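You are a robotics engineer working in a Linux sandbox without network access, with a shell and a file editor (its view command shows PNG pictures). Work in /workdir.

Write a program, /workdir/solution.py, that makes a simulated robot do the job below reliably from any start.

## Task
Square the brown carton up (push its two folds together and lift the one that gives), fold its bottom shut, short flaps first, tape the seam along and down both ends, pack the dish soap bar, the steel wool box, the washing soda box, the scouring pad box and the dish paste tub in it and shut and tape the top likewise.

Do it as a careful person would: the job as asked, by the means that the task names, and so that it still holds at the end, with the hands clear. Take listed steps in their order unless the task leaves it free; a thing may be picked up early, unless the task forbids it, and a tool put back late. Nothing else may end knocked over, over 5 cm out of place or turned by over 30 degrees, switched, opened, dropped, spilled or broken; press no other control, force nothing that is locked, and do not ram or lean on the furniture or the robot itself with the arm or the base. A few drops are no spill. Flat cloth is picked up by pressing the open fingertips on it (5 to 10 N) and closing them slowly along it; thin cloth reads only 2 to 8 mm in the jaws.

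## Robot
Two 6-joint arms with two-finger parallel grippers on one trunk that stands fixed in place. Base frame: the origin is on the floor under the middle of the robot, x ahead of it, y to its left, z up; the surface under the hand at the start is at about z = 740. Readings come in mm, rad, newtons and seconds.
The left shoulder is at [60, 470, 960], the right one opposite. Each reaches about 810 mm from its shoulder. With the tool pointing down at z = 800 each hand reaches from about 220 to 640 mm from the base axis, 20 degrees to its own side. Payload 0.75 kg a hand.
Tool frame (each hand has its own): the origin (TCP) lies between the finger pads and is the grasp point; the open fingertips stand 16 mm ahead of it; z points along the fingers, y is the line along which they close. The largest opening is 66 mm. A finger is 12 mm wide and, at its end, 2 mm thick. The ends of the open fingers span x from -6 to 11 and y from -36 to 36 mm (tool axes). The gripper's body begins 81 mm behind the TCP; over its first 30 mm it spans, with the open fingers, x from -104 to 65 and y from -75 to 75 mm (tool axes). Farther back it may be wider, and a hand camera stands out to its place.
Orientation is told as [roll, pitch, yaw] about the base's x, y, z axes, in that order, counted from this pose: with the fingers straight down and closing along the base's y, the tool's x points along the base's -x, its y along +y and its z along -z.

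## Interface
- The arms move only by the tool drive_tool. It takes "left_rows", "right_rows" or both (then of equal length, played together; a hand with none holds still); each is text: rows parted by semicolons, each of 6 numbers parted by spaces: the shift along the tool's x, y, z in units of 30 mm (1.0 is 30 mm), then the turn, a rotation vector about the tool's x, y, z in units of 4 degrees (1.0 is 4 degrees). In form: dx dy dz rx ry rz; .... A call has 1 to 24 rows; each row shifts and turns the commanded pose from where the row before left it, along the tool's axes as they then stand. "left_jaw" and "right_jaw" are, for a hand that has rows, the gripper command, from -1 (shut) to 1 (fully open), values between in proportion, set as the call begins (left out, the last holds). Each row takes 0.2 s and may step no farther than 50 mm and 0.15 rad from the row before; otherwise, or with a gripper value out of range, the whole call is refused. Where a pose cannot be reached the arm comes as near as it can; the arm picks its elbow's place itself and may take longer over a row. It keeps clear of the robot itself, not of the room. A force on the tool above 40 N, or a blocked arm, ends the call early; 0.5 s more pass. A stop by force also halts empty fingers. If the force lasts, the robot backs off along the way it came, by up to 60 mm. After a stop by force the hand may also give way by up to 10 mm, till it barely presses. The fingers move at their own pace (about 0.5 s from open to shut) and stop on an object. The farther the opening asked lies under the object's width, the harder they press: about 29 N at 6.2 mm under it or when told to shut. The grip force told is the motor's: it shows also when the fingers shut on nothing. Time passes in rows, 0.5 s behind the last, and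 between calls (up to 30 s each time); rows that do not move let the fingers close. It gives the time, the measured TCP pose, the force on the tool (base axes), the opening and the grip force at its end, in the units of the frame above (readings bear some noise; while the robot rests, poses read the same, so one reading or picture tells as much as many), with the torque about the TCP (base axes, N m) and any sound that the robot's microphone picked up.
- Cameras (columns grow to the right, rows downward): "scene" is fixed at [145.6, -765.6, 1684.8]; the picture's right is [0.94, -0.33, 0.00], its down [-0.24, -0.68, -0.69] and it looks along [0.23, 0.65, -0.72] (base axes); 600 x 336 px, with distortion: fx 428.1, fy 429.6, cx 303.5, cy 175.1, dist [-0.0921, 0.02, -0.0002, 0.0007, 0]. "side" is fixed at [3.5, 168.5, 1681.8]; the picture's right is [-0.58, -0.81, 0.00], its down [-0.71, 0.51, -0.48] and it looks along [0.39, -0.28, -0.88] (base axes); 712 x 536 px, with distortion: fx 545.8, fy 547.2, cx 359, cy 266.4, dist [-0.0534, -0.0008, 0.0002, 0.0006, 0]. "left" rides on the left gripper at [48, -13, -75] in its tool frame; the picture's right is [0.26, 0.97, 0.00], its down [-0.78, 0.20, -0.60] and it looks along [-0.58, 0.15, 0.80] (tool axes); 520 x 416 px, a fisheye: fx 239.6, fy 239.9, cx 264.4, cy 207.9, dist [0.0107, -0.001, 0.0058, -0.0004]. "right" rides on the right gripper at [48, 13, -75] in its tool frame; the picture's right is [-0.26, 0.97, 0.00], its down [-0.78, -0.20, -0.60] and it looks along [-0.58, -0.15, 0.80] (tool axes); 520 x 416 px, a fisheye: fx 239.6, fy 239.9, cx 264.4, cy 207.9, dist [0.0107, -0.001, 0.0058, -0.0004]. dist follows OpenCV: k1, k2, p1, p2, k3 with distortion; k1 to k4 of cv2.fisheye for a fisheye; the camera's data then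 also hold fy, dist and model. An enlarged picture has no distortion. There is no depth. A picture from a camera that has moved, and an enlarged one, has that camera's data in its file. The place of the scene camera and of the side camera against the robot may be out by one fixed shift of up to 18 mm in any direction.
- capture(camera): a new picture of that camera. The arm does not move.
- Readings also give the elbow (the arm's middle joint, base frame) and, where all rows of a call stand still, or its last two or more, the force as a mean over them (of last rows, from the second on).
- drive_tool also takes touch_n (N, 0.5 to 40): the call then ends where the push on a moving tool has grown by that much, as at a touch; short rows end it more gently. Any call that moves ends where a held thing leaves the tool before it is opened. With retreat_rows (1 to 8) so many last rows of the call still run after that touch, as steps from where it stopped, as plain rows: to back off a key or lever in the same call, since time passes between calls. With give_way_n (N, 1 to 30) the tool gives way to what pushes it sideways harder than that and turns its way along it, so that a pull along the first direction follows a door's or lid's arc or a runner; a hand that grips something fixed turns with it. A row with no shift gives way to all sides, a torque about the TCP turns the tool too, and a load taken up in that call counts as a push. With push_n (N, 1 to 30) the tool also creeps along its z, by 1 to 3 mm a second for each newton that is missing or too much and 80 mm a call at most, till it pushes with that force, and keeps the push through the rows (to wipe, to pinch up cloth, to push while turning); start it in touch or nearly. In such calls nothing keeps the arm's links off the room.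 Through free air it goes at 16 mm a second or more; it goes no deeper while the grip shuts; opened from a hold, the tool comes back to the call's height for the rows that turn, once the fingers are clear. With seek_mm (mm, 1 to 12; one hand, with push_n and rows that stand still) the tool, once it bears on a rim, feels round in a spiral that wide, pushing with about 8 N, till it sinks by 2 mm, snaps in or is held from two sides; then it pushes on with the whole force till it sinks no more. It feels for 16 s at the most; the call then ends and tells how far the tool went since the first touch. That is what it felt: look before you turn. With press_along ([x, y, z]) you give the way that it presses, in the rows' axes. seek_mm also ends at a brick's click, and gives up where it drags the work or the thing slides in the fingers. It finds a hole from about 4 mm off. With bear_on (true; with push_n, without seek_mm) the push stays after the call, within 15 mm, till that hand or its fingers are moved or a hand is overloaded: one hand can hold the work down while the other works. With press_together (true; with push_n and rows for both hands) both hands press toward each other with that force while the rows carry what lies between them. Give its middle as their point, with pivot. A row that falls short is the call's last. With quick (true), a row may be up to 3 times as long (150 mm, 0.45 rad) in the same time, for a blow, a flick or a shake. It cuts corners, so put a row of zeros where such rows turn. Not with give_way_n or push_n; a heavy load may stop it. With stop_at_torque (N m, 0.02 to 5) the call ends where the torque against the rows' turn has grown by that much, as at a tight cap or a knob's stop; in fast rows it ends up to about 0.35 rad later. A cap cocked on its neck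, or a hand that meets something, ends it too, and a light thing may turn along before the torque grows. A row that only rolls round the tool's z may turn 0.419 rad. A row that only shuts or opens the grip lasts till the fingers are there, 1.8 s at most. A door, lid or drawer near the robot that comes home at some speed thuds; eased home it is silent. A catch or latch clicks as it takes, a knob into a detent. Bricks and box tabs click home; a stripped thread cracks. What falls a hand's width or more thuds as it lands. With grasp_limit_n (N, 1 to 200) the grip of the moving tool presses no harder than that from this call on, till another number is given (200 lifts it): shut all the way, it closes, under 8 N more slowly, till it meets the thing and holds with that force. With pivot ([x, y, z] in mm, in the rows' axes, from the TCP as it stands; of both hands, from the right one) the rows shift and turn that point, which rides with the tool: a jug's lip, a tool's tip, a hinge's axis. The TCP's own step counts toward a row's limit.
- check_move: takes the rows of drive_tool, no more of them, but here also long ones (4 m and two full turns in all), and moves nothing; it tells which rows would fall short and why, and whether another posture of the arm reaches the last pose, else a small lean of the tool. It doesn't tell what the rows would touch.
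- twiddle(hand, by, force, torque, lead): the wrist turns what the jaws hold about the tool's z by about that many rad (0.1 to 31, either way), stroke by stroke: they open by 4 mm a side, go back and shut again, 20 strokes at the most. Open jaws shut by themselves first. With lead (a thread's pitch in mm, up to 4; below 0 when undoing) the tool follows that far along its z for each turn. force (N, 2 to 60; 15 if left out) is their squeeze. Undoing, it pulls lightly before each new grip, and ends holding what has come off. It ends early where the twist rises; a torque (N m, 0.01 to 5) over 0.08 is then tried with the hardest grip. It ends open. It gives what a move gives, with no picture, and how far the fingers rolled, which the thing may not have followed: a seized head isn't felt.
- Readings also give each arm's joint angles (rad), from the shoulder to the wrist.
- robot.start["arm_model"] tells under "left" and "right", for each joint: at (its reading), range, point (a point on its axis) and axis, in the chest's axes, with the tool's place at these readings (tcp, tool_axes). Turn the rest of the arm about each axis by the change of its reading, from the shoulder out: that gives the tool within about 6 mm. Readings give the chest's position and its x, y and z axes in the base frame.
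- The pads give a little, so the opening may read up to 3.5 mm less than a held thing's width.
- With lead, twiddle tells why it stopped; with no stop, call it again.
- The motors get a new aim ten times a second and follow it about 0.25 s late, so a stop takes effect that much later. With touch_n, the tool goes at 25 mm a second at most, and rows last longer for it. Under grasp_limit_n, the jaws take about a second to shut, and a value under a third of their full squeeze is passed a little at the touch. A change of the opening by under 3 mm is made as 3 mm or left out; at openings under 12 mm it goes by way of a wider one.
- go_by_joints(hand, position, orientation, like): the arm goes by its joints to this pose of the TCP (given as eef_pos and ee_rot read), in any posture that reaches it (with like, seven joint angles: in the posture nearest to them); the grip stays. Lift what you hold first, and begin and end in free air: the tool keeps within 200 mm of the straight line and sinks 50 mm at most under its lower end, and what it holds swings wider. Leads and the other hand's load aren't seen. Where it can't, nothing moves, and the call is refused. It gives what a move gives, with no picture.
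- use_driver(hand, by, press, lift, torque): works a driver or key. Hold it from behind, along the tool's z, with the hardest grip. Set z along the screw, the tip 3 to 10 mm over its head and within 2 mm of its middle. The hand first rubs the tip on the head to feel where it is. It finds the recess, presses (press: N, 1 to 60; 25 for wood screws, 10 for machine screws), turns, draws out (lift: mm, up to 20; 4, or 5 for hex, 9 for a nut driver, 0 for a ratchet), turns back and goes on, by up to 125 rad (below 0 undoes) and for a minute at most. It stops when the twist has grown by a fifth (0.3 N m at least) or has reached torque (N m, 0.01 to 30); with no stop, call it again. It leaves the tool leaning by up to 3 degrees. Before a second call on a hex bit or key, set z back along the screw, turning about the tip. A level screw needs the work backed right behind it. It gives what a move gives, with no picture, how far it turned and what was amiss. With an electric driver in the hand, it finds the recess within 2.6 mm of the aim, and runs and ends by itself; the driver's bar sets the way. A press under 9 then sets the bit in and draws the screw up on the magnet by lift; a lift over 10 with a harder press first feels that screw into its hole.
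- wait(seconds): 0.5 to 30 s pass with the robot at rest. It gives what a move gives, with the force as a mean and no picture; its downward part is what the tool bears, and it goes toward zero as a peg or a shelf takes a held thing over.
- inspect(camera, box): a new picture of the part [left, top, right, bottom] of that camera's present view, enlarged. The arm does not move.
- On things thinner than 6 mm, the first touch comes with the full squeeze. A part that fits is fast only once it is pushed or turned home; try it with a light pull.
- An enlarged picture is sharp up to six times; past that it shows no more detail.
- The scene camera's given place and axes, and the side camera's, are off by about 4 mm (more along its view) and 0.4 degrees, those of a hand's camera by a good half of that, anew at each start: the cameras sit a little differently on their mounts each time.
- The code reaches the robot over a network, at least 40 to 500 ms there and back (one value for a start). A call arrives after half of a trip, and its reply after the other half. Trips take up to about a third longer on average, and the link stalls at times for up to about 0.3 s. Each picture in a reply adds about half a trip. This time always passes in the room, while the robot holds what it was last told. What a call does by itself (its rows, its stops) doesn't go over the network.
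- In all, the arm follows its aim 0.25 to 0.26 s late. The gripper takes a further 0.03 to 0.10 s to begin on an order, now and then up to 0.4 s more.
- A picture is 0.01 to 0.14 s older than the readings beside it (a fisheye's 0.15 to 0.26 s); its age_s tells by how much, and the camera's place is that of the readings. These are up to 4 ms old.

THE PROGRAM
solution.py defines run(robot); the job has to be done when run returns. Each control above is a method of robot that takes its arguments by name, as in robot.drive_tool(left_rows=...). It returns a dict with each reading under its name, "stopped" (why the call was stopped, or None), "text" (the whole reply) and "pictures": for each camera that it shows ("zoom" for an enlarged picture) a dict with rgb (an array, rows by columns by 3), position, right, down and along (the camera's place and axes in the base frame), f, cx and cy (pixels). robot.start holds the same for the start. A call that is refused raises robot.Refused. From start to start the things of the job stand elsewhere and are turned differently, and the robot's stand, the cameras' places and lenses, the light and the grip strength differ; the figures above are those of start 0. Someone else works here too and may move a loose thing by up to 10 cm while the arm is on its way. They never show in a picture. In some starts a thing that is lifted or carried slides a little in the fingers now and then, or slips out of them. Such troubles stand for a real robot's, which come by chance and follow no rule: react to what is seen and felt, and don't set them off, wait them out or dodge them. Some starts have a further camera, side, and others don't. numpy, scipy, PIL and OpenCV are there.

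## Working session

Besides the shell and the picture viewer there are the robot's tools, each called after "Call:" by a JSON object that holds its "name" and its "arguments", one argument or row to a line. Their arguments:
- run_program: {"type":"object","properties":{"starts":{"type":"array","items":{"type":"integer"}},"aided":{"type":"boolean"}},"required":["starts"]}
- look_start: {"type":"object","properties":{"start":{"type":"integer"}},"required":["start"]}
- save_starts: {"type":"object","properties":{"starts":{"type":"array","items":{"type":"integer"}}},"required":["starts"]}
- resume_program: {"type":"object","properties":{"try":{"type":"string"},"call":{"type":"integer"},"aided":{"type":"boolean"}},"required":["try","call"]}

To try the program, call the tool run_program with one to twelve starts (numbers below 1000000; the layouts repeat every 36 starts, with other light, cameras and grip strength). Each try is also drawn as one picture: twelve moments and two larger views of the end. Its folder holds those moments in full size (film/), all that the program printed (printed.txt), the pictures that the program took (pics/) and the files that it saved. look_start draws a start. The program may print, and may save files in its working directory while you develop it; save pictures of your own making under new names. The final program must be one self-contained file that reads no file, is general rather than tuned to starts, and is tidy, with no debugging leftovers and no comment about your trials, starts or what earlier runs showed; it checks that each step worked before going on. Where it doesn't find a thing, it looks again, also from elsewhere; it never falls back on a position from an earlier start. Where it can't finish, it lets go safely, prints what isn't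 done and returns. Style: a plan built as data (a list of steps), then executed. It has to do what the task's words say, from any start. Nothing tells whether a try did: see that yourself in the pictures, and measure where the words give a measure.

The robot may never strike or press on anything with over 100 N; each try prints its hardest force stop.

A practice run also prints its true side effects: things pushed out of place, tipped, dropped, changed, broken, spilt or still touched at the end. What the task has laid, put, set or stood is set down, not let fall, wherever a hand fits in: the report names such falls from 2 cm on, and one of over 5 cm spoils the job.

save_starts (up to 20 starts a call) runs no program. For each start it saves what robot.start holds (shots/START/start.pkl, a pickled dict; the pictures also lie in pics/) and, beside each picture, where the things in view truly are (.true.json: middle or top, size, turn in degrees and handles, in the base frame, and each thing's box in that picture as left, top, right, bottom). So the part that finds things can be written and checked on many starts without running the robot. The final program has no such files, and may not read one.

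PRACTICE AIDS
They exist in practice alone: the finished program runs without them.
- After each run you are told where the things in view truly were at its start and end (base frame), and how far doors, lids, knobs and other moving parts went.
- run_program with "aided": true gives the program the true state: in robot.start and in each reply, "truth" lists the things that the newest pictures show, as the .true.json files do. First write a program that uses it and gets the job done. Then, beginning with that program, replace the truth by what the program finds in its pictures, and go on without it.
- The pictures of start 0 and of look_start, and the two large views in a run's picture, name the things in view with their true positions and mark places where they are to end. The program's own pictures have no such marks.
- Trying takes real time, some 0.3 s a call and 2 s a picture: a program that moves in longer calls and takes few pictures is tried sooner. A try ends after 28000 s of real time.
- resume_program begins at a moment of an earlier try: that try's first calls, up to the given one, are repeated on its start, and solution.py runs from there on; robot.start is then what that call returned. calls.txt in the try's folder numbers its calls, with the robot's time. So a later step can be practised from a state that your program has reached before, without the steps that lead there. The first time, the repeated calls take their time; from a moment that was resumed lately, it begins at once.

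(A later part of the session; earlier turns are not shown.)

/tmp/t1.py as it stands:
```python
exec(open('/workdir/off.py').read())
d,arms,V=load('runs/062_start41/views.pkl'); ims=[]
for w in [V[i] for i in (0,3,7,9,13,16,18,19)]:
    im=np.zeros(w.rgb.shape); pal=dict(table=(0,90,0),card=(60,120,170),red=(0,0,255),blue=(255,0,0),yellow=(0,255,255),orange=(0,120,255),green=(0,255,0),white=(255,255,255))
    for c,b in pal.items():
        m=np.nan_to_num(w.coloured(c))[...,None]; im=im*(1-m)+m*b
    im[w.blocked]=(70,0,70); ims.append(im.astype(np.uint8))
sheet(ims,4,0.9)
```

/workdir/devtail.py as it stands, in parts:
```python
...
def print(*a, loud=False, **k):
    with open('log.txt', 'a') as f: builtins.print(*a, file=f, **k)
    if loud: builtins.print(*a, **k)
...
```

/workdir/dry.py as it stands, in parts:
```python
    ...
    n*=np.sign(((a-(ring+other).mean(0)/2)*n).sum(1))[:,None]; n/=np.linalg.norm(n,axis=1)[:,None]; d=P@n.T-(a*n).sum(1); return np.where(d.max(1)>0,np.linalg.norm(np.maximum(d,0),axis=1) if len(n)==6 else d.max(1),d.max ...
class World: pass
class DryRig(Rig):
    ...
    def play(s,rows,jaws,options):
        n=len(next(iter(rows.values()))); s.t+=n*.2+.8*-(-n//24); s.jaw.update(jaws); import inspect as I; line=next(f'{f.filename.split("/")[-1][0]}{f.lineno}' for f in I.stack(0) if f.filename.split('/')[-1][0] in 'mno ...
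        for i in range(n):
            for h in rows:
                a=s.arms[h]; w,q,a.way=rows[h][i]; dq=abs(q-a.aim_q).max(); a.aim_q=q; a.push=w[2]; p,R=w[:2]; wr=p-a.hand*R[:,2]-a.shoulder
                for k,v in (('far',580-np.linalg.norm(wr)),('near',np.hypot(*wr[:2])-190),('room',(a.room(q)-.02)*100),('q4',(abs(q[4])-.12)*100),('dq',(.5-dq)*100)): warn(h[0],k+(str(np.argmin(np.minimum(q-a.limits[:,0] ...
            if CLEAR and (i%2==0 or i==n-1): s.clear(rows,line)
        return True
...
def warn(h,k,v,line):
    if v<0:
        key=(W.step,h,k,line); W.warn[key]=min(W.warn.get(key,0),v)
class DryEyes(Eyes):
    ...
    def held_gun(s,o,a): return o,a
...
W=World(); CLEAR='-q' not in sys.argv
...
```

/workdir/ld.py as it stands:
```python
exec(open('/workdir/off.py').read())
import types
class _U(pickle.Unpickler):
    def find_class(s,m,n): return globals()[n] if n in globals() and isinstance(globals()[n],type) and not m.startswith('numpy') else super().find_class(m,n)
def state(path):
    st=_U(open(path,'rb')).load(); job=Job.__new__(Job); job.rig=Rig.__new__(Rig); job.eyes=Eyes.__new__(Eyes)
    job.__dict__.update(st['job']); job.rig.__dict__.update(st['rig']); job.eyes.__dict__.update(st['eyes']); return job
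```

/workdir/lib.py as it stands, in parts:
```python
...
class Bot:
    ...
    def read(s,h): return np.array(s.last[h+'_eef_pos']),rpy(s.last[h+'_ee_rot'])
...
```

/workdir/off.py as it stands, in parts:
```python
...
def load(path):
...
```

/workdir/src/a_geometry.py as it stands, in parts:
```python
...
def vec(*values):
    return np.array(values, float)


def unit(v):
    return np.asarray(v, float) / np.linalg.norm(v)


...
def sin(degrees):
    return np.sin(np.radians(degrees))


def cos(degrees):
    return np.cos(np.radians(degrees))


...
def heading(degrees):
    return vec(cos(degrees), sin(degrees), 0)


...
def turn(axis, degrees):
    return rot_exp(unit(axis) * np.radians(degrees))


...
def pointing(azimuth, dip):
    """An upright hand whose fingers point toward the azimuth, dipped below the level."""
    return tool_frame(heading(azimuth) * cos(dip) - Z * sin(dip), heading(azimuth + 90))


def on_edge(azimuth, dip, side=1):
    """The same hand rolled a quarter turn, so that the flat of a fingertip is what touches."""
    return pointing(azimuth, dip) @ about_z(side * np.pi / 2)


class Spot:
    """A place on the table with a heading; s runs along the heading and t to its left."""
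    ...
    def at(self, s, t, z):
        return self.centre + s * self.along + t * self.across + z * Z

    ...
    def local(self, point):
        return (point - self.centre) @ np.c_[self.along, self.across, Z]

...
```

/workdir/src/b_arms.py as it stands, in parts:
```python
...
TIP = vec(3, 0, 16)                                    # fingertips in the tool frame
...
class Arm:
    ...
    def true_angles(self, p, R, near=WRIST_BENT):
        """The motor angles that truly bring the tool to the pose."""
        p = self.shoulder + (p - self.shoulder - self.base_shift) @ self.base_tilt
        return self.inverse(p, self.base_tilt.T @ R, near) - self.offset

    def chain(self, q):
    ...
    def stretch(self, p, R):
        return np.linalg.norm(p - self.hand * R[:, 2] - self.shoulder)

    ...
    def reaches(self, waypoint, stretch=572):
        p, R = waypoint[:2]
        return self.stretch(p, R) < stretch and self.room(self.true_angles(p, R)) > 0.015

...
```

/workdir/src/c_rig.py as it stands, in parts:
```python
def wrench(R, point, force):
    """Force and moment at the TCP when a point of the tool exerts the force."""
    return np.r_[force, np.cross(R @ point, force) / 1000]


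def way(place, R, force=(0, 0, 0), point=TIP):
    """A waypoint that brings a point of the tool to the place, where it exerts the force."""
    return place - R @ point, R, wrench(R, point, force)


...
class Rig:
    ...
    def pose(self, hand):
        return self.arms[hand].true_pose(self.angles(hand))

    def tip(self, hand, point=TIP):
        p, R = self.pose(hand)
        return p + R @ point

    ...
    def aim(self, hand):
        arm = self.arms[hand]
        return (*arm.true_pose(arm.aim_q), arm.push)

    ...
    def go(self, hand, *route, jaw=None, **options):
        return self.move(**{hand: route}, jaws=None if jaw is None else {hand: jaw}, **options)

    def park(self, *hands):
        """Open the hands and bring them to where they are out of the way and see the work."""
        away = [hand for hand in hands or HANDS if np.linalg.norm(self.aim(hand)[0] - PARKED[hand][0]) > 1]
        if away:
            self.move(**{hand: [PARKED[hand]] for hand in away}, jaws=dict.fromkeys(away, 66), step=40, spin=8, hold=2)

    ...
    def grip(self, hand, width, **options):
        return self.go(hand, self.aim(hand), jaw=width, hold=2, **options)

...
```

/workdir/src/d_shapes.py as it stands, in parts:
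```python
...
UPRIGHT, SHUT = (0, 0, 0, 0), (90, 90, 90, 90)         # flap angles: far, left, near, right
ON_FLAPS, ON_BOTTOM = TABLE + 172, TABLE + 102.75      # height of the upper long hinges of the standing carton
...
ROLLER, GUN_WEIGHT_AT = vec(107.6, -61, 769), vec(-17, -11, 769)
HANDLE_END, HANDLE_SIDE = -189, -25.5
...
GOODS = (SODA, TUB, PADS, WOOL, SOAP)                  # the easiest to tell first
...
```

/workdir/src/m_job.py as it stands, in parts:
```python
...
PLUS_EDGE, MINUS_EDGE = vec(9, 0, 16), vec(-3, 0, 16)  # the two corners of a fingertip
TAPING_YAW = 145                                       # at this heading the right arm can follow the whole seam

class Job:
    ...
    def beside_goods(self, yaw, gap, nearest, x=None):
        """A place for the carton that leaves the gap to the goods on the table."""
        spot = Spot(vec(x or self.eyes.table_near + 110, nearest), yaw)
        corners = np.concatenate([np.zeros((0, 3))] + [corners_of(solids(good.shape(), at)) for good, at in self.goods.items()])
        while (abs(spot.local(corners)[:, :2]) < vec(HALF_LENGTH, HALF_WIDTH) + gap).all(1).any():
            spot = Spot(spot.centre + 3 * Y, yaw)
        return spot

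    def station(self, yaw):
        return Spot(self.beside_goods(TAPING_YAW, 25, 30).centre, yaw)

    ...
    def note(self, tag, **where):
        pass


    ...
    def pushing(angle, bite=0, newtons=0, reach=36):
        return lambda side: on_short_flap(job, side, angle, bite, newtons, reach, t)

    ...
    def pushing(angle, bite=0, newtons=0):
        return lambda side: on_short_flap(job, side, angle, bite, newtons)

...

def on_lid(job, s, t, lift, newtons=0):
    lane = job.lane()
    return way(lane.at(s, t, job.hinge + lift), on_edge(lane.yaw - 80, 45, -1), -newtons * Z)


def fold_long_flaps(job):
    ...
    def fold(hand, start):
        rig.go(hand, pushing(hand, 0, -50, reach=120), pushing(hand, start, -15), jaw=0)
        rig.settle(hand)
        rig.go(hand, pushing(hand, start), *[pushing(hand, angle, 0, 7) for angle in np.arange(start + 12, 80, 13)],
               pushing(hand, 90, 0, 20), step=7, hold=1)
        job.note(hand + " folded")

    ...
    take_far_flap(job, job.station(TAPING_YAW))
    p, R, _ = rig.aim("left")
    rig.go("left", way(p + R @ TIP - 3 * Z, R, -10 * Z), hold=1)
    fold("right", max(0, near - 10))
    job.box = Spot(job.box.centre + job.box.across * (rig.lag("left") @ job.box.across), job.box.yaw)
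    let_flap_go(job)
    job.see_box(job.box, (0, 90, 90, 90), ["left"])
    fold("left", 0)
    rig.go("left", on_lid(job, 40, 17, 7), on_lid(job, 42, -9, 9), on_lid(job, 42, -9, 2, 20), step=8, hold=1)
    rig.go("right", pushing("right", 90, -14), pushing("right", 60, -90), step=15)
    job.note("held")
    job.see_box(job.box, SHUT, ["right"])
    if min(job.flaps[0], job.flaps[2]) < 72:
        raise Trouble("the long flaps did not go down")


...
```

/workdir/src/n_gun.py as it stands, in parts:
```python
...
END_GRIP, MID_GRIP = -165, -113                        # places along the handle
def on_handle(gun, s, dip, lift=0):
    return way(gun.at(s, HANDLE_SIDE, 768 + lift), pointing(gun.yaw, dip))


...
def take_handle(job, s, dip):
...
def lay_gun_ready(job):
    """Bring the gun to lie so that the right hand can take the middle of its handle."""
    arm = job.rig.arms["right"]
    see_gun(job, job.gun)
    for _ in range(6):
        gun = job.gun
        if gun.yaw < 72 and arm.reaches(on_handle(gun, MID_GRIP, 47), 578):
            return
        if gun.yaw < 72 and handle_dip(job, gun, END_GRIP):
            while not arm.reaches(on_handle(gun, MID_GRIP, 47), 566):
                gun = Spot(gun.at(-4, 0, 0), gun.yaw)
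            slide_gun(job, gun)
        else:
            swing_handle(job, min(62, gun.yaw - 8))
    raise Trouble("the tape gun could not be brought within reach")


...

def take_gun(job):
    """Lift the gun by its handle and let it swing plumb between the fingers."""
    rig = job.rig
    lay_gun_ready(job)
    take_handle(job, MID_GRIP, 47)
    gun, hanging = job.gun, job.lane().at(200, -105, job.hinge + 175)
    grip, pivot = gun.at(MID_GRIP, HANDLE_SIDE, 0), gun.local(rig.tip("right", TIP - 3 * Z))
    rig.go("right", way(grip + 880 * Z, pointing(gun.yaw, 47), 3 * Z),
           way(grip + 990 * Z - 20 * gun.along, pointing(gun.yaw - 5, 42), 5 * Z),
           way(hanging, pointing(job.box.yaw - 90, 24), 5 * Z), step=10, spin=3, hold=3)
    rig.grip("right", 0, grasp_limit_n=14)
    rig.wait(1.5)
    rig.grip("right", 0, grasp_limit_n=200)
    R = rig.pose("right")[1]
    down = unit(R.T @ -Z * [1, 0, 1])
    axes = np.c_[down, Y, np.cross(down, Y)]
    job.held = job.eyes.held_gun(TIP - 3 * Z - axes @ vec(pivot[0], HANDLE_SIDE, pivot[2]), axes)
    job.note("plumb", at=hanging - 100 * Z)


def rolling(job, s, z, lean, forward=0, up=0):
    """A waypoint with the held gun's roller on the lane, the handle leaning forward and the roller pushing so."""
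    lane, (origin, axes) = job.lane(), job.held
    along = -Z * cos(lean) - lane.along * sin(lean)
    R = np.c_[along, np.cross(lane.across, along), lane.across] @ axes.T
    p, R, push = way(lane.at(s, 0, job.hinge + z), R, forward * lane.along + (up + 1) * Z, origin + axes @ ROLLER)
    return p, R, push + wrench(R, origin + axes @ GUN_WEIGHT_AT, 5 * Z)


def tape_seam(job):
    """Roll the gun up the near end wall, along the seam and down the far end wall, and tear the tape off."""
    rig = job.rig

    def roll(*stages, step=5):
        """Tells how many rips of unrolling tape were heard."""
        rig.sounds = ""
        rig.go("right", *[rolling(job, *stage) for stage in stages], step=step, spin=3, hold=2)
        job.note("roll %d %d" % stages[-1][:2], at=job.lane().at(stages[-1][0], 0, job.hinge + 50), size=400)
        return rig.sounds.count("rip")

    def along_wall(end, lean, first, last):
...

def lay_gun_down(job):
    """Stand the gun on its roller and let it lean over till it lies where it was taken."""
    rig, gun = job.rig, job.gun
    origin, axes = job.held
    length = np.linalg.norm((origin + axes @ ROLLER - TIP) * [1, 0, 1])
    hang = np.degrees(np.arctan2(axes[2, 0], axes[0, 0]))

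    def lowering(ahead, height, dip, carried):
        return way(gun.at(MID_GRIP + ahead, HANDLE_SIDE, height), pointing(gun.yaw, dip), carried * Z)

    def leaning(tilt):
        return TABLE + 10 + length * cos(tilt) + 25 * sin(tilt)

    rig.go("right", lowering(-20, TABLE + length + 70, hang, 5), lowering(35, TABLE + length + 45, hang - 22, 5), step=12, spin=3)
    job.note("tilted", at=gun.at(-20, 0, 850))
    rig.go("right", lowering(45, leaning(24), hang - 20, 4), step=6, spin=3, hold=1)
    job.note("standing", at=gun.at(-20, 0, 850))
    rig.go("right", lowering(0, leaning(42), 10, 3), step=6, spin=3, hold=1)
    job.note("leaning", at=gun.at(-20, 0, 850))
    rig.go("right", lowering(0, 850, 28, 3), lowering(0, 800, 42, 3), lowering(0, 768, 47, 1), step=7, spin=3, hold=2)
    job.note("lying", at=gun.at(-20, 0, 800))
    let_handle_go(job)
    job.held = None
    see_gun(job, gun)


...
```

```bash
cd /workdir && cat runs/068_start20/log.txt | cut -c1-220
```

```text
515 low  t=331 q [-0.077  0.846  1.316] aim-q [-0.     0.007 -0.009] cmd-q [-0.004  0.005 -0.027] F [-9.1  1.4 -1.4] tau [2.  0.8 1.8]
515 high t=333 q [-0.08   0.768  1.301] aim-q [ 0.003 -0.009 -0.   ] cmd-q [-0.001 -0.049 -0.018] F [ 0.5  0.2 -8.1] tau [0.1 4.5 2.4]
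515 wait t=335 q [-0.08   0.767  1.299] aim-q [ 0.003 -0.008  0.002] cmd-q [-0.    -0.047 -0.016] F [ 1.4 -0.1 -9.6] tau [-0.1  5.4  2.7]
535 low  t=337 q [-0.081  0.915  1.177] aim-q [ 0.003  0.002 -0.002] cmd-q [-0.   -0.   -0.02] F [-10.5   1.6  -1.4] tau [2.3 0.8 1.9]
535 high t=340 q [-0.081  0.837  1.165] aim-q [ 0.004 -0.01   0.003] cmd-q [-0.    -0.051 -0.015] F [ 1.9  0.1 -9. ] tau [-0.1  5.3  2.6]
535 wait t=342 q [-0.08   0.835  1.164] aim-q [ 0.003 -0.008  0.004] cmd-q [-0.    -0.049 -0.014] F [ 2.   0.8 -9.2] tau [0.3 5.4 2.7]
550 low  t=344 q [-0.08   0.974  1.058] aim-q [ 0.002 -0.002  0.005] cmd-q [-0.001 -0.005 -0.013] F [-11.7   1.   -1.2] tau [2.1 0.7 1.8]
550 high t=346 q [-0.08   0.892  1.056] aim-q [ 0.003 -0.008 -0.   ] cmd-q [-0.001 -0.05  -0.019] F [ 0.8  0.5 -9.4] tau [0.3 5.6 2.9]
550 wait t=348 q [-0.08   0.89   1.055] aim-q [ 0.003 -0.005  0.001] cmd-q [-0.    -0.047 -0.018] F [ 2.1 -0.6 -7.9] tau [-0.6  4.6  2.2]
562 low  t=350 q [-0.08   1.018  0.961] aim-q [0.003 0.002 0.002] cmd-q [-0.001 -0.001 -0.017] F [-12.5   1.6  -1.2] tau [2.6 0.7 1.7]
  [173] stopped in row 9 (right hand): the arm was blocked; the commanded pose is now the measured one
562 high t=353 q [-0.081  1.008  0.96 ] aim-q [0. 0. 0.] cmd-q [0. 0. 0.] F [ 0.4 -0.5 -2.6] tau [-0.3  1.4  0.6]
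562 wait t=355 q [-0.081  1.01   0.958] aim-q [-0.    -0.002  0.002] cmd-q [-0.    -0.002  0.002] F [ 0.1  0.7 -2. ] tau [0.5 0.9 0.4]
574 low  t=356 q [-0.079  1.063  0.842] aim-q [0.001 0.013 0.006] cmd-q [ 0.002  0.009 -0.012] F [-14.1   1.2  -0.5] tau [2.6 0.1 1.3]
574 high t=358 q [-0.079  1.063  0.816] aim-q [ 0.002 -0.069  0.023] cmd-q [ 0.002 -0.113  0.005] F [ 16.8  -0.1 -15.4] tau [-2.2  9.7  3.7]
574 wait t=360 q [-0.079  1.06   0.817] aim-q [ 0.002 -0.066  0.022] cmd-q [ 0.002 -0.11   0.004] F [ 19.8  -1.7 -15.2] tau [-3.6  9.6  3.3]
  [178] stopped in row 3 (right hand): the force on the tool passed its limit at 40 N (the readings are from after the stop); the commanded pose is now the measured one
535 low  t=361 q [-0.079  1.058  0.881] aim-q [0. 0. 0.] cmd-q [0. 0. 0.] F [-10.1   0.8  -2.3] tau [2.  1.4 1.7]
  [179] stopped in row 6 (right hand): the force on the tool passed its limit at 40 N (the readings are from after the stop); the commanded pose is now the measured one
535 high t=363 q [-0.08   1.058  0.995] aim-q [0. 0. 0.] cmd-q [0. 0. 0.] F [-10.7   0.6  -1.8] tau [1.9 1.5 2. ]
535 wait t=365 q [-0.08   1.058  0.993] aim-q [-0.    -0.001  0.002] cmd-q [-0.    -0.001  0.002] F [-9.7  0.8 -1.4] tau [1.9 1.2 1.7]
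```

```bash
cd /workdir
cat > t2.py <<'E'
exec(open('/workdir/ld.py').read())
np.set_printoptions(precision=2)
job=state('runs/065_start20/state_160.pkl'); arm=job.rig.arms['right']; o0,A0=job.held
def G(q,gunat):
    p,R,pts,ax=arm.chain(q); S,E,W=pts[0],pts[2],pts[3]; r=lambda P:(P-S)@heading(np.degrees(q[0]))/1000
    return 9.81*(0.793*r(S+(E-S)*0.68)+0.322*r(E+(W-E)*.35)+0.415*r(E+(W-E)*.84)+.115*r(W+40*R[:,2])+.45*r(W+95*R[:,2])+.17*r(W+150*R[:,2]))+5*r(gunat)
path=[(-135,10,5),(-135,-55,5),(-108,-55,5),(-110,11,7),(-85,14,10),(-30,14,10),(30,14,25),(112,14,45),(130,8,60),(125,-15,75),(108,-20,75),(108,-58,75)]
if __name__=='__main__':
  for dip in (24,32):
    T=turn(Y,-(dip-24)); o,A=TIP+T@(o0-TIP),T@A0; job.held=(o,A)
    for hinge in (ON_FLAPS,ON_BOTTOM):
      job.hinge=hinge
      for c in ((330,30),(330,100),(380,0),(380,30),(380,100)):
        s=''
        for yaw in (130,135,140,145):
            job.box=Spot(c,yaw); rows=[]
            for st in path:
                p,R,_=rolling(job,*st); q=arm.true_angles(p,R); rows.append((G(q,p+R@(o+A@GUN_WEIGHT_AT)),arm.stretch(p,R),abs(q[4])))
            r=np.array(rows); s+=f' | {yaw}: G {r[:6,0].max():.1f}/{r[6:,0].max():.1f} st {r[:6,1].max():.0f}/{r[6:,1].max():.0f} q4 {r[:,2].min():.2f}'
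        print(dip,int(hinge),c,s)
E
python3 t2.py
```

```text
24 912 (330, 30)  | 130: G 11.0/9.0 st 566/443 q4 0.28 | 135: G 10.6/9.6 st 549/452 q4 0.31 | 140: G 10.2/10.3 st 532/488 q4 0.38 | 145: G 9.8/11.0 st 517/526 q4 0.41
24 912 (330, 100)  | 130: G 12.8/9.6 st 627/490 q4 0.35 | 135: G 12.5/10.3 st 610/497 q4 0.34 | 140: G 12.0/11.0 st 593/507 q4 0.38 | 145: G 11.5/11.7 st 576/545 q4 0.45
24 912 (380, 0)  | 130: G 10.5/9.8 st 546/458 q4 0.32 | 135: G 10.1/10.5 st 530/495 q4 0.40 | 140: G 9.8/11.2 st 514/533 q4 0.41 | 145: G 9.4/11.9 st 500/570 q4 0.32
24 912 (380, 30)  | 130: G 11.3/10.0 st 572/470 q4 0.32 | 135: G 10.8/10.7 st 555/498 q4 0.38 | 140: G 10.5/11.4 st 539/537 q4 0.44 | 145: G 10.1/12.1 st 524/575 q4 0.36
24 912 (380, 100)  | 130: G 13.1/10.6 st 633/515 q4 0.38 | 135: G 12.6/11.2 st 615/522 q4 0.40 | 140: G 12.3/12.0 st 599/553 q4 0.47 | 145: G 11.8/12.7 st 583/592 q4 0.49
24 842 (330, 30)  | 130: G 11.1/9.3 st 535/407 q4 0.06 | 135: G 10.7/9.9 st 517/447 q4 0.13 | 140: G 10.3/10.5 st 499/486 q4 0.25 | 145: G 9.9/11.2 st 482/524 q4 0.20
24 842 (330, 100)  | 130: G 12.7/9.9 st 600/456 q4 0.16 | 135: G 12.3/10.5 st 581/463 q4 0.12 | 140: G 11.9/11.2 st 563/503 q4 0.19 | 145: G 11.6/11.8 st 546/543 q4 0.29
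24 842 (380, 0)  | 130: G 10.6/10.0 st 514/454 q4 0.15 | 135: G 10.3/10.7 st 497/493 q4 0.27 | 140: G 9.9/11.3 st 480/531 q4 0.19 | 145: G 9.5/12.0 st 464/568 q4 0.18
24 842 (380, 30)  | 130: G 11.3/10.2 st 541/457 q4 0.12 | 135: G 10.9/10.8 st 523/496 q4 0.22 | 140: G 10.6/11.5 st 506/535 q4 0.24 | 145: G 10.2/12.2 st 490/573 q4 0.20
24 842 (380, 100)  | 130: G 13.0/10.8 st 605/482 q4 0.16 | 135: G 12.5/11.4 st 587/511 q4 0.20 | 140: G 12.1/12.1 st 569/551 q4 0.29 | 145: G 11.8/12.7 st 553/590 q4 0.31
32 912 (330, 30)  | 130: G 11.3/9.2 st 587/468 q4 0.50 | 135: G 10.8/9.9 st 571/479 q4 0.54 | 140: G 10.4/10.6 st 556/516 q4 0.61 | 145: G 10.0/11.4 st 541/555 q4 0.57
32 912 (330, 100)  | 130: G 12.8/9.8 st 647/513 q4 0.55 | 135: G 12.6/10.5 st 631/520 q4 0.57 | 140: G 12.2/11.3 st 615/534 q4 0.63 | 145: G 11.9/12.0 st 600/572 q4 0.70
32 912 (380, 0)  | 130: G 10.8/10.0 st 569/486 q4 0.55 | 135: G 10.3/10.8 st 553/523 q4 0.62 | 140: G 9.9/11.5 st 539/562 q4 0.56 | 145: G 9.6/12.2 st 525/599 q4 0.49
32 912 (380, 30)  | 130: G 11.6/10.2 st 594/495 q4 0.55 | 135: G 11.1/11.0 st 578/526 q4 0.61 | 140: G 10.7/11.7 st 563/565 q4 0.61 | 145: G 10.3/12.4 st 549/604 q4 0.54
32 912 (380, 100)  | 130: G 12.9/10.8 st 653/537 q4 0.61 | 135: G 12.9/11.5 st 637/547 q4 0.65 | 140: G 12.4/12.3 st 622/580 q4 0.72 | 145: G 12.3/12.8 st 607/620 q4 0.71
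32 842 (330, 30)  | 130: G 11.2/9.5 st 554/433 q4 0.28 | 135: G 10.8/10.1 st 537/473 q4 0.34 | 140: G 10.4/10.8 st 521/513 q4 0.43 | 145: G 10.1/11.5 st 505/552 q4 0.41
32 842 (330, 100)  | 130: G 12.9/10.1 st 617/477 q4 0.33 | 135: G 12.6/10.7 st 600/488 q4 0.35 | 140: G 12.1/11.4 st 583/529 q4 0.42 | 145: G 11.7/12.1 st 567/569 q4 0.51
32 842 (380, 0)  | 130: G 10.7/10.3 st 534/481 q4 0.36 | 135: G 10.4/10.9 st 518/520 q4 0.44 | 140: G 10.0/11.6 st 503/559 q4 0.39 | 145: G 9.7/12.3 st 488/597 q4 0.30
32 842 (380, 30)  | 130: G 11.4/10.4 st 561/483 q4 0.34 | 135: G 11.1/11.1 st 544/523 q4 0.43 | 140: G 10.7/11.8 st 528/562 q4 0.44 | 145: G 10.3/12.5 st 513/601 q4 0.35
32 842 (380, 100)  | 130: G 13.1/11.0 st 624/503 q4 0.38 | 135: G 12.9/11.6 st 607/536 q4 0.44 | 140: G 12.4/12.3 st 590/577 q4 0.52 | 145: G 11.9/12.9 st 575/617 q4 0.50
```

```bash
cd /workdir && cat > t3.py <<'E'
import pickle,numpy as np
L=pickle.load(open('layouts.pkl','rb')); E=pickle.load(open('edges.pkl','rb'))
for l in sorted(range(36),key=lambda l:-max(v[1] for v in L[l]['goods'].values())):
    g=L[l]['goods']; print(l,'edge',np.int32(E[l]),'hub',np.int32(L[l]['hub']),int(L[l]['gunyaw']),' '.join(f"{k.split()[1][:4]}({v[0]:.0f},{v[1]:.0f},{v[2]:.0f})" for k,v in sorted(g.items(),key=lambda x:x[1][0])))
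E
python3 t3.py
```

```text
24 edge [220 375] hub [592 212] 94 soap(297,-90,-92) wool(373,-79,-95) soda(460,-71,-87) pad(595,-99,-114) past(596,-249,-94)
33 edge [270 325] hub [669 104] 90 soap(324,-163,-15) wool(427,-92,-101) pad(518,-123,8) past(634,-165,-170) soda(639,-277,-90)
15 edge [270 325] hub [688 143] 89 soap(302,-247,-91) wool(395,-116,-85) soda(503,-111,-88) pad(579,-131,-95) past(665,-203,176)
10 edge [270 325] hub [662 152] 90 soap(320,-115,85) wool(407,-114,84) soda(475,-113,-90) pad(629,-116,-62) past(674,-222,-164)
14 edge [220 375] hub [668 146] 90 soap(304,-124,-89) wool(396,-147,-91) soda(469,-135,-75) pad(584,-113,-124) past(697,-209,-80)
34 edge [270 325] hub [703  98] 90 soap(321,-143,108) wool(417,-126,-2) soda(506,-118,-101) pad(588,-123,-86) past(712,-247,-12)
8 edge [270 325] hub [672 116] 90 soap(328,-123,-84) wool(411,-150,-84) soda(534,-158,81) past(618,-151,-69) pad(724,-210,122)
1 edge [270 325] hub [693 101] 90 soap(341,-135,-166) wool(439,-156,-87) soda(533,-126,-156) pad(630,-206,-91) past(729,-230,85)
13 edge [270 375] hub [684 119] 90 soap(339,-129,-63) wool(432,-148,-88) soda(502,-155,86) pad(579,-131,84) past(671,-181,50)
2 edge [220 325] hub [608 104] 90 soap(295,-149,-92) wool(367,-133,-97) soda(455,-132,-64) pad(537,-155,-91) past(642,-218,102)
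25 edge [220 325] hub [609 156] 90 soap(298,-137,-76) soda(416,-150,-61) pad(560,-133,-94) past(647,-142,173) wool(694,-255,-24)
31 edge [220 325] hub [617 154] 90 soda(363,-148,155) soap(509,-145,90) pad(599,-246,-36) past(610,-133,-156) wool(688,-237,91)
18 edge [270 325] hub [627 137] 90 soap(308,-223,85) wool(427,-152,-95) soda(515,-157,-99) pad(658,-135,28) past(698,-248,-108)
21 edge [220 325] hub [624 134] 90 soap(289,-166,-101) wool(377,-191,87) soda(460,-160,-97) pad(530,-173,-92) past(616,-154,-2)
0 edge [220 325] hub [611 143] 90 soap(293,-170,-79) wool(377,-204,-86) soda(455,-193,77) pad(543,-201,-87) past(634,-155,177)
16 edge [220 275] hub [626 137] 90 soap(294,-199,-95) wool(365,-161,-89) soda(458,-165,-79) pad(614,-173,-87) past(629,-341,-95)
12 edge [270 275] hub [652 137] 90 soap(334,-181,-87) wool(425,-174,-78) soda(506,-178,-106) pad(596,-193,-105) past(690,-268,-3)
32 edge [270 225] hub [689  53] 90 soap(329,-247,-96) wool(413,-175,-85) soda(503,-219,-88) past(613,-216,-34) pad(710,-228,3)
6 edge [270 275] hub [650  55] 90 soap(324,-193,-88) wool(453,-222,88) soda(539,-233,-70) past(646,-201,163) pad(725,-344,-178)
30 edge [220 275] hub [614  54] 90 soap(294,-205,-88) soda(383,-213,-13) pad(482,-204,-92) past(621,-195,-90) wool(623,-295,-3)
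22 edge [270 225] hub [650  -3] 90 soap(331,-239,-134) wool(426,-202,-106) soda(507,-212,-96) pad(587,-255,-91) past(686,-267,128)
26 edge [220 275] hub [596  57] 90 soap(294,-205,-88) wool(375,-205,-92) soda(456,-205,-89) pad(537,-205,-91) past(656,-283,-178)
11 edge [270 225] hub [699  13] 90 soap(335,-228,-75) wool(430,-227,-89) soda(501,-244,-93) pad(583,-211,-82) past(722,-247,-78)
17 edge [270 225] hub [643  25] 90 soap(337,-246,-16) wool(502,-214,159) pad(587,-255,-91) soda(674,-329,170) past(706,-243,-161)
35 edge [270 225] hub [675  51] 90 soap(335,-221,-54) soda(446,-262,-168) pad(548,-263,13) past(666,-215,20) wool(676,-303,164)
7 edge [220 225] hub [630  66] 90 soap(308,-244,-90) wool(384,-243,-99) soda(464,-240,-98) pad(557,-216,-57) past(618,-367,-3)
27 edge [270 225] hub [659  71] 90 soap(315,-224,101) wool(414,-238,-116) soda(521,-219,24) past(636,-380,19) pad(661,-220,3)
29 edge [270 225] hub [674  19] 90 soap(330,-236,-141) wool(425,-255,-92) soda(509,-222,-113) pad(593,-255,-88) past(716,-270,28)
23 edge [220 225] hub [613  35] 86 soap(297,-224,-100) wool(375,-229,-89) soda(450,-227,-76) pad(595,-237,-81) past(603,-351,-51)
3 edge [270 225] hub [647  35] 90 soap(347,-230,-94) wool(425,-255,-92) soda(506,-255,-89) pad(596,-247,72) past(713,-333,21)
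28 edge [270 225] hub [685 -42] 90 soap(324,-230,-88) wool(454,-249,-102) soda(560,-241,-87) pad(652,-341,-84) past(733,-289,-179)
5 edge [270 225] hub [718  30] 90 soap(378,-247,-82) wool(464,-244,-96) soda(544,-248,-97) pad(633,-245,-101) past(723,-293,-69)
9 edge [220 175] hub [640 -35] 90 soap(300,-273,-92) wool(392,-272,-70) pad(541,-250,-98) soda(615,-294,95) past(689,-299,-2)
20 edge [270 225] hub [635  14] 90 soap(344,-255,-88) wool(425,-255,-92) soda(506,-255,-89) pad(587,-255,-91) past(650,-343,-104)
19 edge [220 175] hub [664 -42] 90 soap(300,-280,-88) wool(378,-301,-90) soda(452,-291,-92) pad(531,-293,-91) past(631,-305,160)
4 edge [220 175] hub [638 -51] 90 soap(287,-303,-93) wool(367,-307,-88) soda(455,-281,-94) pad(537,-305,-91) past(617,-327,61)
```

```bash
cd /workdir && cat > t4.py <<'E'
exec(open('/workdir/t2.py').read().split("if __name__")[0])
L=pickle.load(open('layouts.pkl','rb')); E=pickle.load(open('edges.pkl','rb'))
path=[(-135,10,25),(-135,-55,25),(-108,-55,25),(-110,11,25),(-85,14,22),(-30,14,12),(30,14,25),(112,14,45),(130,8,60),(122,-20,72),(108,-58,72)]
def score(c,yaw):
    job.box=Spot(c,yaw); rows=[]
    for st in path:
        p,R,_=rolling(job,*st); q=arm.true_angles(p,R); rows.append((G(q,p+R@(o0+A0@GUN_WEIGHT_AT)),arm.stretch(p,R),abs(q[4])))
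    return np.array(rows)
job.hinge=ON_FLAPS
for l in (24,33,15,10,14,34,8,1,13,2,25,31,18,0,20,4):
    job.goods={g:Spot(L[l]['goods'][g.name][:2],L[l]['goods'][g.name][2]) for g in GOODS}; best=[]
    for yaw in range(130,152,3):
        sp=job.beside_goods(yaw,14,10,E[l][0]+90); r=score(sp.centre,yaw); best.append((max(r[:6,0].max(),r[6:,0].max()-.3),yaw,sp.centre[:2],r))
    b=min(best,key=lambda b:b[0]); r=b[3]; print(l,b[1],b[2],f'G {r[:6,0].max():.1f}/{r[6:,0].max():.1f} st {r[:6,1].max():.0f}/{r[6:,1].max():.0f} q4 {r[:,2].min():.2f}',r[:,0].round(1))
E
python3 t4.py
```

```text
24 136 [310.  88.] G 10.6/9.8 st 529/480 q4 0.32 [10.6 10.6 10.3 10.3 10.2 10.1  9.1  9.   9.4  9.8  9.8]
33 133 [360.  64.] G 10.6/10.2 st 526/485 q4 0.29 [10.5 10.6 10.3 10.2 10.1 10.   9.2  9.2  9.7 10.1 10.2]
15 136 [360.  49.] G 10.1/10.4 st 509/491 q4 0.20 [10.  10.1  9.9  9.8  9.7  9.6  9.   9.4 10.  10.4 10.4]
10 130 [360.  58.] G 10.6/9.7 st 526/476 q4 0.31 [10.5 10.6 10.2 10.2 10.1 10.   9.   8.8  9.2  9.6  9.7]
14 139 [310.  49.] G 9.6/9.8 st 492/466 q4 0.22 [9.5 9.6 9.3 9.3 9.2 9.1 8.4 8.8 9.4 9.8 9.8]
34 136 [360.  43.] G 10.0/10.4 st 505/489 q4 0.19 [ 9.9 10.   9.7  9.7  9.6  9.5  8.9  9.3 10.  10.4 10.4]
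8 133 [360.  37.] G 10.0/9.9 st 504/468 q4 0.25 [ 9.9 10.   9.7  9.6  9.5  9.4  8.7  8.9  9.5  9.9  9.9]
1 136 [360.  34.] G 9.8/10.3 st 498/487 q4 0.18 [ 9.7  9.8  9.5  9.5  9.4  9.3  8.8  9.2  9.9 10.3 10.3]
13 133 [360.  31.] G 9.8/9.9 st 499/465 q4 0.24 [9.8 9.8 9.6 9.5 9.4 9.3 8.6 8.8 9.4 9.9 9.9]
2 133 [310.  34.] G 9.5/8.9 st 490/440 q4 0.28 [9.4 9.5 9.2 9.1 9.  8.9 7.9 7.8 8.4 8.8 8.9]
25 139 [310.  28.] G 9.1/9.6 st 475/461 q4 0.19 [9.  9.1 8.9 8.8 8.7 8.6 8.  8.5 9.2 9.6 9.6]
31 136 [310.  25.] G 9.2/9.2 st 477/439 q4 0.26 [9.1 9.2 8.9 8.8 8.7 8.6 7.8 8.1 8.7 9.2 9.2]
18 133 [360.  10.] G 9.4/9.7 st 483/462 q4 0.21 [9.3 9.4 9.1 9.  8.9 8.8 8.2 8.6 9.3 9.7 9.7]
0 136 [310.  10.] G 8.8/9.1 st 465/436 q4 0.24 [8.7 8.8 8.5 8.5 8.3 8.3 7.5 7.9 8.6 9.1 9.1]
20 133 [360.  10.] G 9.4/9.7 st 483/462 q4 0.21 [9.3 9.4 9.1 9.  8.9 8.8 8.2 8.6 9.3 9.7 9.7]
4 136 [310.  10.] G 8.8/9.1 st 465/436 q4 0.24 [8.7 8.8 8.5 8.5 8.3 8.3 7.5 7.9 8.6 9.1 9.1]
```

```bash
cd /workdir && python3 - <<'E'
import re
def sub(path,a,b,n=1):
    s=open(path).read(); assert s.count(a)>=1,(path,a); open(path,'w').write(s.replace(a,b) if n==0 else s.replace(a,b,n))
m='src/m_job.py'; g='src/n_gun.py'
sub(m,'TAPING_YAW = 145 ','TAPING_YAW = 137 ')
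sub(m,'''        spot = Spot(vec(x or self.eyes.table_near + 110, nearest), yaw)''','''        spot = Spot(vec(x or max(345, self.eyes.table_near + 92), nearest), yaw)''')
sub(m,'self.beside_goods(TAPING_YAW, 25, 30)','self.beside_goods(TAPING_YAW, 18, 35)')
sub(m,'''def on_lid(job, s, t, lift, newtons=0):
    lane = job.lane()
    return way(lane.at(s, t, job.hinge + lift), on_edge(lane.yaw - 80, 45, -1), -newtons * Z)''','''def on_lid(job, s, t, lift, newtons=0, slant=80):
    lane = job.lane()
    return way(lane.at(s, t, job.hinge + lift), on_edge(lane.yaw - slant, 45, -1), -newtons * Z)


def hold_lid(job, slant):
    """The left hand, holding both long flaps down, swivels on its fingertip."""
    job.rig.go("left", on_lid(job, 42, -9, 2, HOLD_DOWN, slant), step=8, spin=4, hold=1)''')
sub(m,'''TAPING_YAW = 137 ''','''HOLD_DOWN = 14                                         # N; a fingertip that presses much harder digs into the board
TAPING_YAW = 137 ''')
sub(m,'pushing(hand, 90, 0, 20), step=7','pushing(hand, 90, 0, HOLD_DOWN + 2), step=7')
sub(m,'on_lid(job, 42, -9, 2, 20), step=8','on_lid(job, 42, -9, 2, HOLD_DOWN), step=8')
sub(m,'''    job.note("held")
''','''    hold_lid(job, 45)
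    job.note("held")
''')
s=open(g).read()
a=s.index('def take_gun(job):'); b=s.index('def lay_gun_down(job):')
s=s[:a]+'''def take_gun(job):
    """Lift the gun by its handle and let it swing plumb between the fingers."""
    rig = job.rig
    lay_gun_ready(job)
    take_handle(job, MID_GRIP, 47)
    gun, hanging = job.gun, job.lane().at(215, -90, 1075)
    pivot = gun.local(rig.tip("right", TIP - 3 * Z))
    rig.go("right", *[way(gun.at(MID_GRIP - back, HANDLE_SIDE, z), pointing(gun.yaw, dip), carried * Z)
                      for back, z, dip, carried in ((12, 790, 47, 3), (45, 880, 46, 3), (85, 1000, 42, 5), (105, 1050, 38, 5))],
           way(hanging, pointing(job.box.yaw - 90, 28 if job.hinge == ON_FLAPS else 35), 5 * Z), step=10, spin=3, hold=3)
    rig.grip("right", 0, grasp_limit_n=14)
    hold_lid(job, 80)
    rig.grip("right", 0, grasp_limit_n=200)
    R = rig.pose("right")[1]
    down = unit(R.T @ -Z * [1, 0, 1])
    axes = np.c_[down, Y, np.cross(down, Y)]
    job.held = job.eyes.held_gun(TIP - 3 * Z - axes @ vec(pivot[0], HANDLE_SIDE, pivot[2]), axes)
    job.note("plumb", at=hanging - 100 * Z)


def rolling(job, s, z, lean, forward=0, up=0, t=0):
    """A waypoint with the held gun's roller on the lane, the handle leaning forward and the roller pushing so."""
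    lane, (origin, axes) = job.lane(), job.held
    along = -Z * cos(lean) - lane.along * sin(lean)
    R = np.c_[along, np.cross(lane.across, along), lane.across] @ axes.T
    p, R, push = way(lane.at(s, t, job.hinge + z), R, forward * lane.along + (up + 1) * Z, origin + axes @ ROLLER)
    return p, R, push + wrench(R, origin + axes @ GUN_WEIGHT_AT, 5 * Z)


def tape_seam(job):
    """Roll the gun up the near end wall, along the seam and down the far end wall, and tear the tape off."""
    rig = job.rig

    def roll(*stages, step=5):
        """Tells how many rips of unrolling tape were heard."""
        rig.sounds = ""
        rig.go("right", *[rolling(job, *stage) for stage in stages], step=step, spin=3, hold=2)
        job.note("roll %d %d" % stages[-1][:2], at=job.lane().at(stages[-1][0], 0, job.hinge + 50), size=400)
        return rig.sounds.count("rip")

    def along_wall(end, lean, first, last):
        for newtons in (6, 8, 10):
            pressed = end * (120 - 2 * newtons)
            rips = roll((end * 132, first, lean), (end * 120, first, lean), (pressed, first, lean, -end * newtons), step=7)
            if rips + roll((pressed, last, lean, -end * newtons, -2 * end)):
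                return

    roll((150, 35, 15, 0, 0, -70), (-40, 35, 22, 0, 0, -60), (-140, 25, 25), step=15)
    along_wall(-1, 25, -58, -15)
    roll((-112, 0, 25, 4, 2), (-110, 11, 25, 2), (-98, 15, 23, 2, -4), (-85, 14, 20, 2, -7), step=4)
    roll((-30, 14, 12, 2, -7))
    rig.go("left", on_lid(job, 42, -9, 12), on_lid(job, -20, 48, 12), on_lid(job, -20, 50, 2, HOLD_DOWN), step=10, hold=1)
    roll((30, 14, 25, 2, -7), (85, 14, 40, 2, -7), (108, 14, 45, 2, -5), step=6)
    roll((132, 12, 62))
    along_wall(1, 82, -10, -58)
    roll((150, -50, 55), (215, -20, 20), step=8)
    rig.go("left", on_lid(job, -20, 50, 20), on_lid(job, -20, 150, 120), step=20)
    rig.park("left")
    job.flaps = SHUT


'''+s[b:]
s=s.replace('arm.reaches(on_handle(gun, MID_GRIP, 47), 578)','arm.reaches(on_handle(gun, MID_GRIP, 47), 562)').replace('arm.reaches(on_handle(gun, MID_GRIP, 47), 566)','arm.reaches(on_handle(gun, MID_GRIP, 47), 550)')
open(g,'w').write(s)
d='dry.py'
sub(d,'''            if CLEAR and''','''            if 'right' in rows and s.arms['right'].way[1]<0 and s.arms['right'].push[2]>2.5-9*bool(W.job.held):
                a=s.arms['right']; p,R=s.aim('right')[:2]; hd=W.job.held; warn('r','lift',(11.3-index(a,a.aim_q,p+R@(hd[0]+hd[1]@GUN_WEIGHT_AT) if hd else p+R@TIP,5 if hd else a.push[2]+.5))*10,line)
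            if CLEAR and''')
sub(d,'''class World: pass''','''def index(arm,q,gunat,wt):
    p,R,pts,ax=arm.chain(q); S,E,Wr=pts[0],pts[2],pts[3]; r=lambda P:(P-S)@heading(np.degrees(q[0]))/1000
    return 9.81*(0.793*r(S+(E-S)*0.68)+0.322*r(E+(Wr-E)*.35)+0.415*r(E+(Wr-E)*.84)+.115*r(Wr+40*R[:,2])+.45*r(Wr+95*R[:,2])+.17*r(Wr+150*R[:,2]))+wt*r(gunat)
class World: pass''')
sub(d,"('q4',(abs(q[4])-.12)*100)","('q4',(abs(q[4])-(.27 if W.job.held else .12))*100)")
E
time python3 dry.py 0:12 -i
```

```text
0 t=542 ready=[-20 -38],62 6:slide_g box7=[345  35],137 box12=[330   0],180 12:take_fa
1 t=561 2:drag_gu 2:drag ready=[-73 -39],62 6:slide_g box7=[362  38],137 box12=[358  15],180 12:take_fa
2 t=522 ready=[0 0],62 box7=[345  35],137 box12=[330  24],180 12:take_fa
3 t=520 ready=[0 0],62 box7=[362  35],137 box12=[358   0],180 12:take_fa
4 t=523 ready=[0 0],62 box7=[345  35],137 box12=[330   0],180 12:take_fa
5 t=542 2:drag_gu ready=[-43 -81],62 6:slide_g box7=[362  35],137 box12=[358   0],180 12:take_fa
6 t=538 ready=[-11 -21],62 6:slide_g box7=[362  35],137 box12=[358   0],180 12:take_fa
7 t=520 ready=[0 0],62 box7=[345  35],137 box12=[330   0],180 12:take_fa
8 t=561 2:drag_gu 2:drag ready=[-61 -36],62 6:slide_g box7=[362  35],137 box12=[358  33],180 12:take_fa
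9 t=522 ready=[0 0],62 box7=[345  35],137 box12=[330   0],180 12:take_fa
10 t=557 2:drag_gu 2:drag ready=[-65 -53],62 6:slide_g box7=[362  74],137 box12=[358  42],180 12:take_fa
11 t=542 2:drag_gu ready=[-28 -52],62 6:slide_g box7=[362  35],137 box12=[358   0],180 12:take_fa
12 t=558 2:drag_gu 2:drag ready=[-57 -35],62 6:slide_g box7=[362  35],137 box12=[358   0],180 12:take_fa
13 t=563 2:drag_gu 2:drag ready=[-73 -39],62 6:slide_g box7=[362  35],137 box12=[358  33],180 12:take_fa
14 t=561 2:drag_gu 2:drag ready=[-73 -43],62 6:slide_g box7=[345  41],137 box12=[330  30],180 12:take_fa
15 t=562 2:drag_gu 2:drag ready=[-91 -47],62 6:slide_g box7=[362  50],137 box12=[358  39],180 12:take_fa
16 t=557 2:drag_gu 2:drag ready=[-31 -40],62 6:slide_g box7=[345  35],137 box12=[330   0],180 12:take_fa
17 t=519 ready=[0 0],62 box7=[362  35],137 box12=[358   0],180 12:take_fa
18 t=560 2:drag_gu 2:drag ready=[-33 -33],62 6:slide_g box7=[362  35],137 box12=[358   3],180 12:take_fa
19 t=523 ready=[0 0],62 box7=[345  35],137 box12=[330   0],180 12:take_fa
20 t=519 ready=[0 0],62 box7=[362  35],137 box12=[358   0],180 12:take_fa
21 t=559 2:drag_gu 2:drag ready=[-29 -32],62 6:slide_g box7=[345  35],137 box12=[330   0],180 12:take_fa
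22 t=521 ready=[0 0],62 box7=[362  35],137 box12=[358   0],180 12:take_fa
23 t=518 ready=[0 0],62 box7=[345  35],137 box12=[330   0],180 12:take_fa
24 t=559 2:drag_gu 2:drag ready=[ -7 -98],62 6:slide_g box7=[345  92],137 box12=[330  78],180 12:take_fa
25 t=559 2:drag_gu 2:drag ready=[-13 -56],62 6:slide_g box7=[345  35],137 box12=[330  24],180 12:take_fa
26 t=518 ready=[0 0],62 box7=[345  35],137 box12=[330   0],180 12:take_fa
27 t=539 ready=[-20 -38],62 6:slide_g box7=[362  35],137 box12=[358   0],180 12:take_fa
28 t=524 ready=[0 0],62 box7=[362  35],137 box12=[358   0],180 12:take_fa
29 t=540 ready=[-15 -28],62 6:slide_g box7=[362  35],137 box12=[358   0],180 12:take_fa
30 t=519 ready=[0 0],62 box7=[345  35],137 box12=[330   0],180 12:take_fa
31 t=560 2:drag_gu 2:drag ready=[-21 -54],62 6:slide_g box7=[345  35],137 box12=[330   3],180 12:take_fa
32 t=558 2:drag_gu 2:drag ready=[-45 -32],62 6:slide_g box7=[362  35],137 box12=[358   0],180 12:take_fa
33 t=557 2:drag_gu 2:drag ready=[-53 -34],62 6:slide_g box7=[362  77],137 box12=[358  66],180 12:take_fa
34 t=560 2:drag_gu 2:drag ready=[-79 -38],62 6:slide_g box7=[362  44],137 box12=[358  36],180 12:take_fa
35 t=558 2:drag_gu 2:drag ready=[-31 -26],62 6:slide_g box7=[362  35],137 box12=[358   0],180 12:take_fa
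1 l dq n=1 24:-78 m61
1 l q4 n=8 0:-8 16:-6 24:-4 21:-4 m61,m62,m63
1 r q4 n=2 9:-3 4:-0 m62,m63
2 l far n=4 32:-0 1:-0 34:-0 35:-0 n19,n21
2 l q4 n=1 24:-4 n21,n22
3 b hands n=36 21:-13 31:-13 6:-13 12:-13 m115,m116,m118
3 l far n=3 4:-2 9:-2 19:-2 m115
4 l far n=4 8:-3 13:-3 18:-3 1:-1 m150
5 b hands n=36 14:-12 24:-12 15:-12 3:-12 m182,m185
6 r cam-goods n=2 5:-9 29:-1 n72,n73
6 r far n=2 5:-15 11:-2 n70,n72,n73
6 r rail-box n=3 18:-5 12:-5 0:-0 n73,n75
6 r room1 n=1 5:-11 n70,n72,n73
7 b hands n=36 14:-14 10:-14 34:-14 18:-14 m236,m237,m272
7 l far n=35 3:-22 5:-22 6:-22 8:-22 m270
8 r lift n=4 2:-2 7:-1 3:-1 28:-1 n140
9 b hands n=36 34:-26 33:-26 21:-26 27:-26 n169,n184
9 r q4 n=35 35:-8 11:-8 28:-8 3:-8 n169
10 r lift n=36 2:-14 7:-13 3:-12 14:-12 n211,n92
real	2m16.018s
user	4m19.536s
sys	0m0.718s
```

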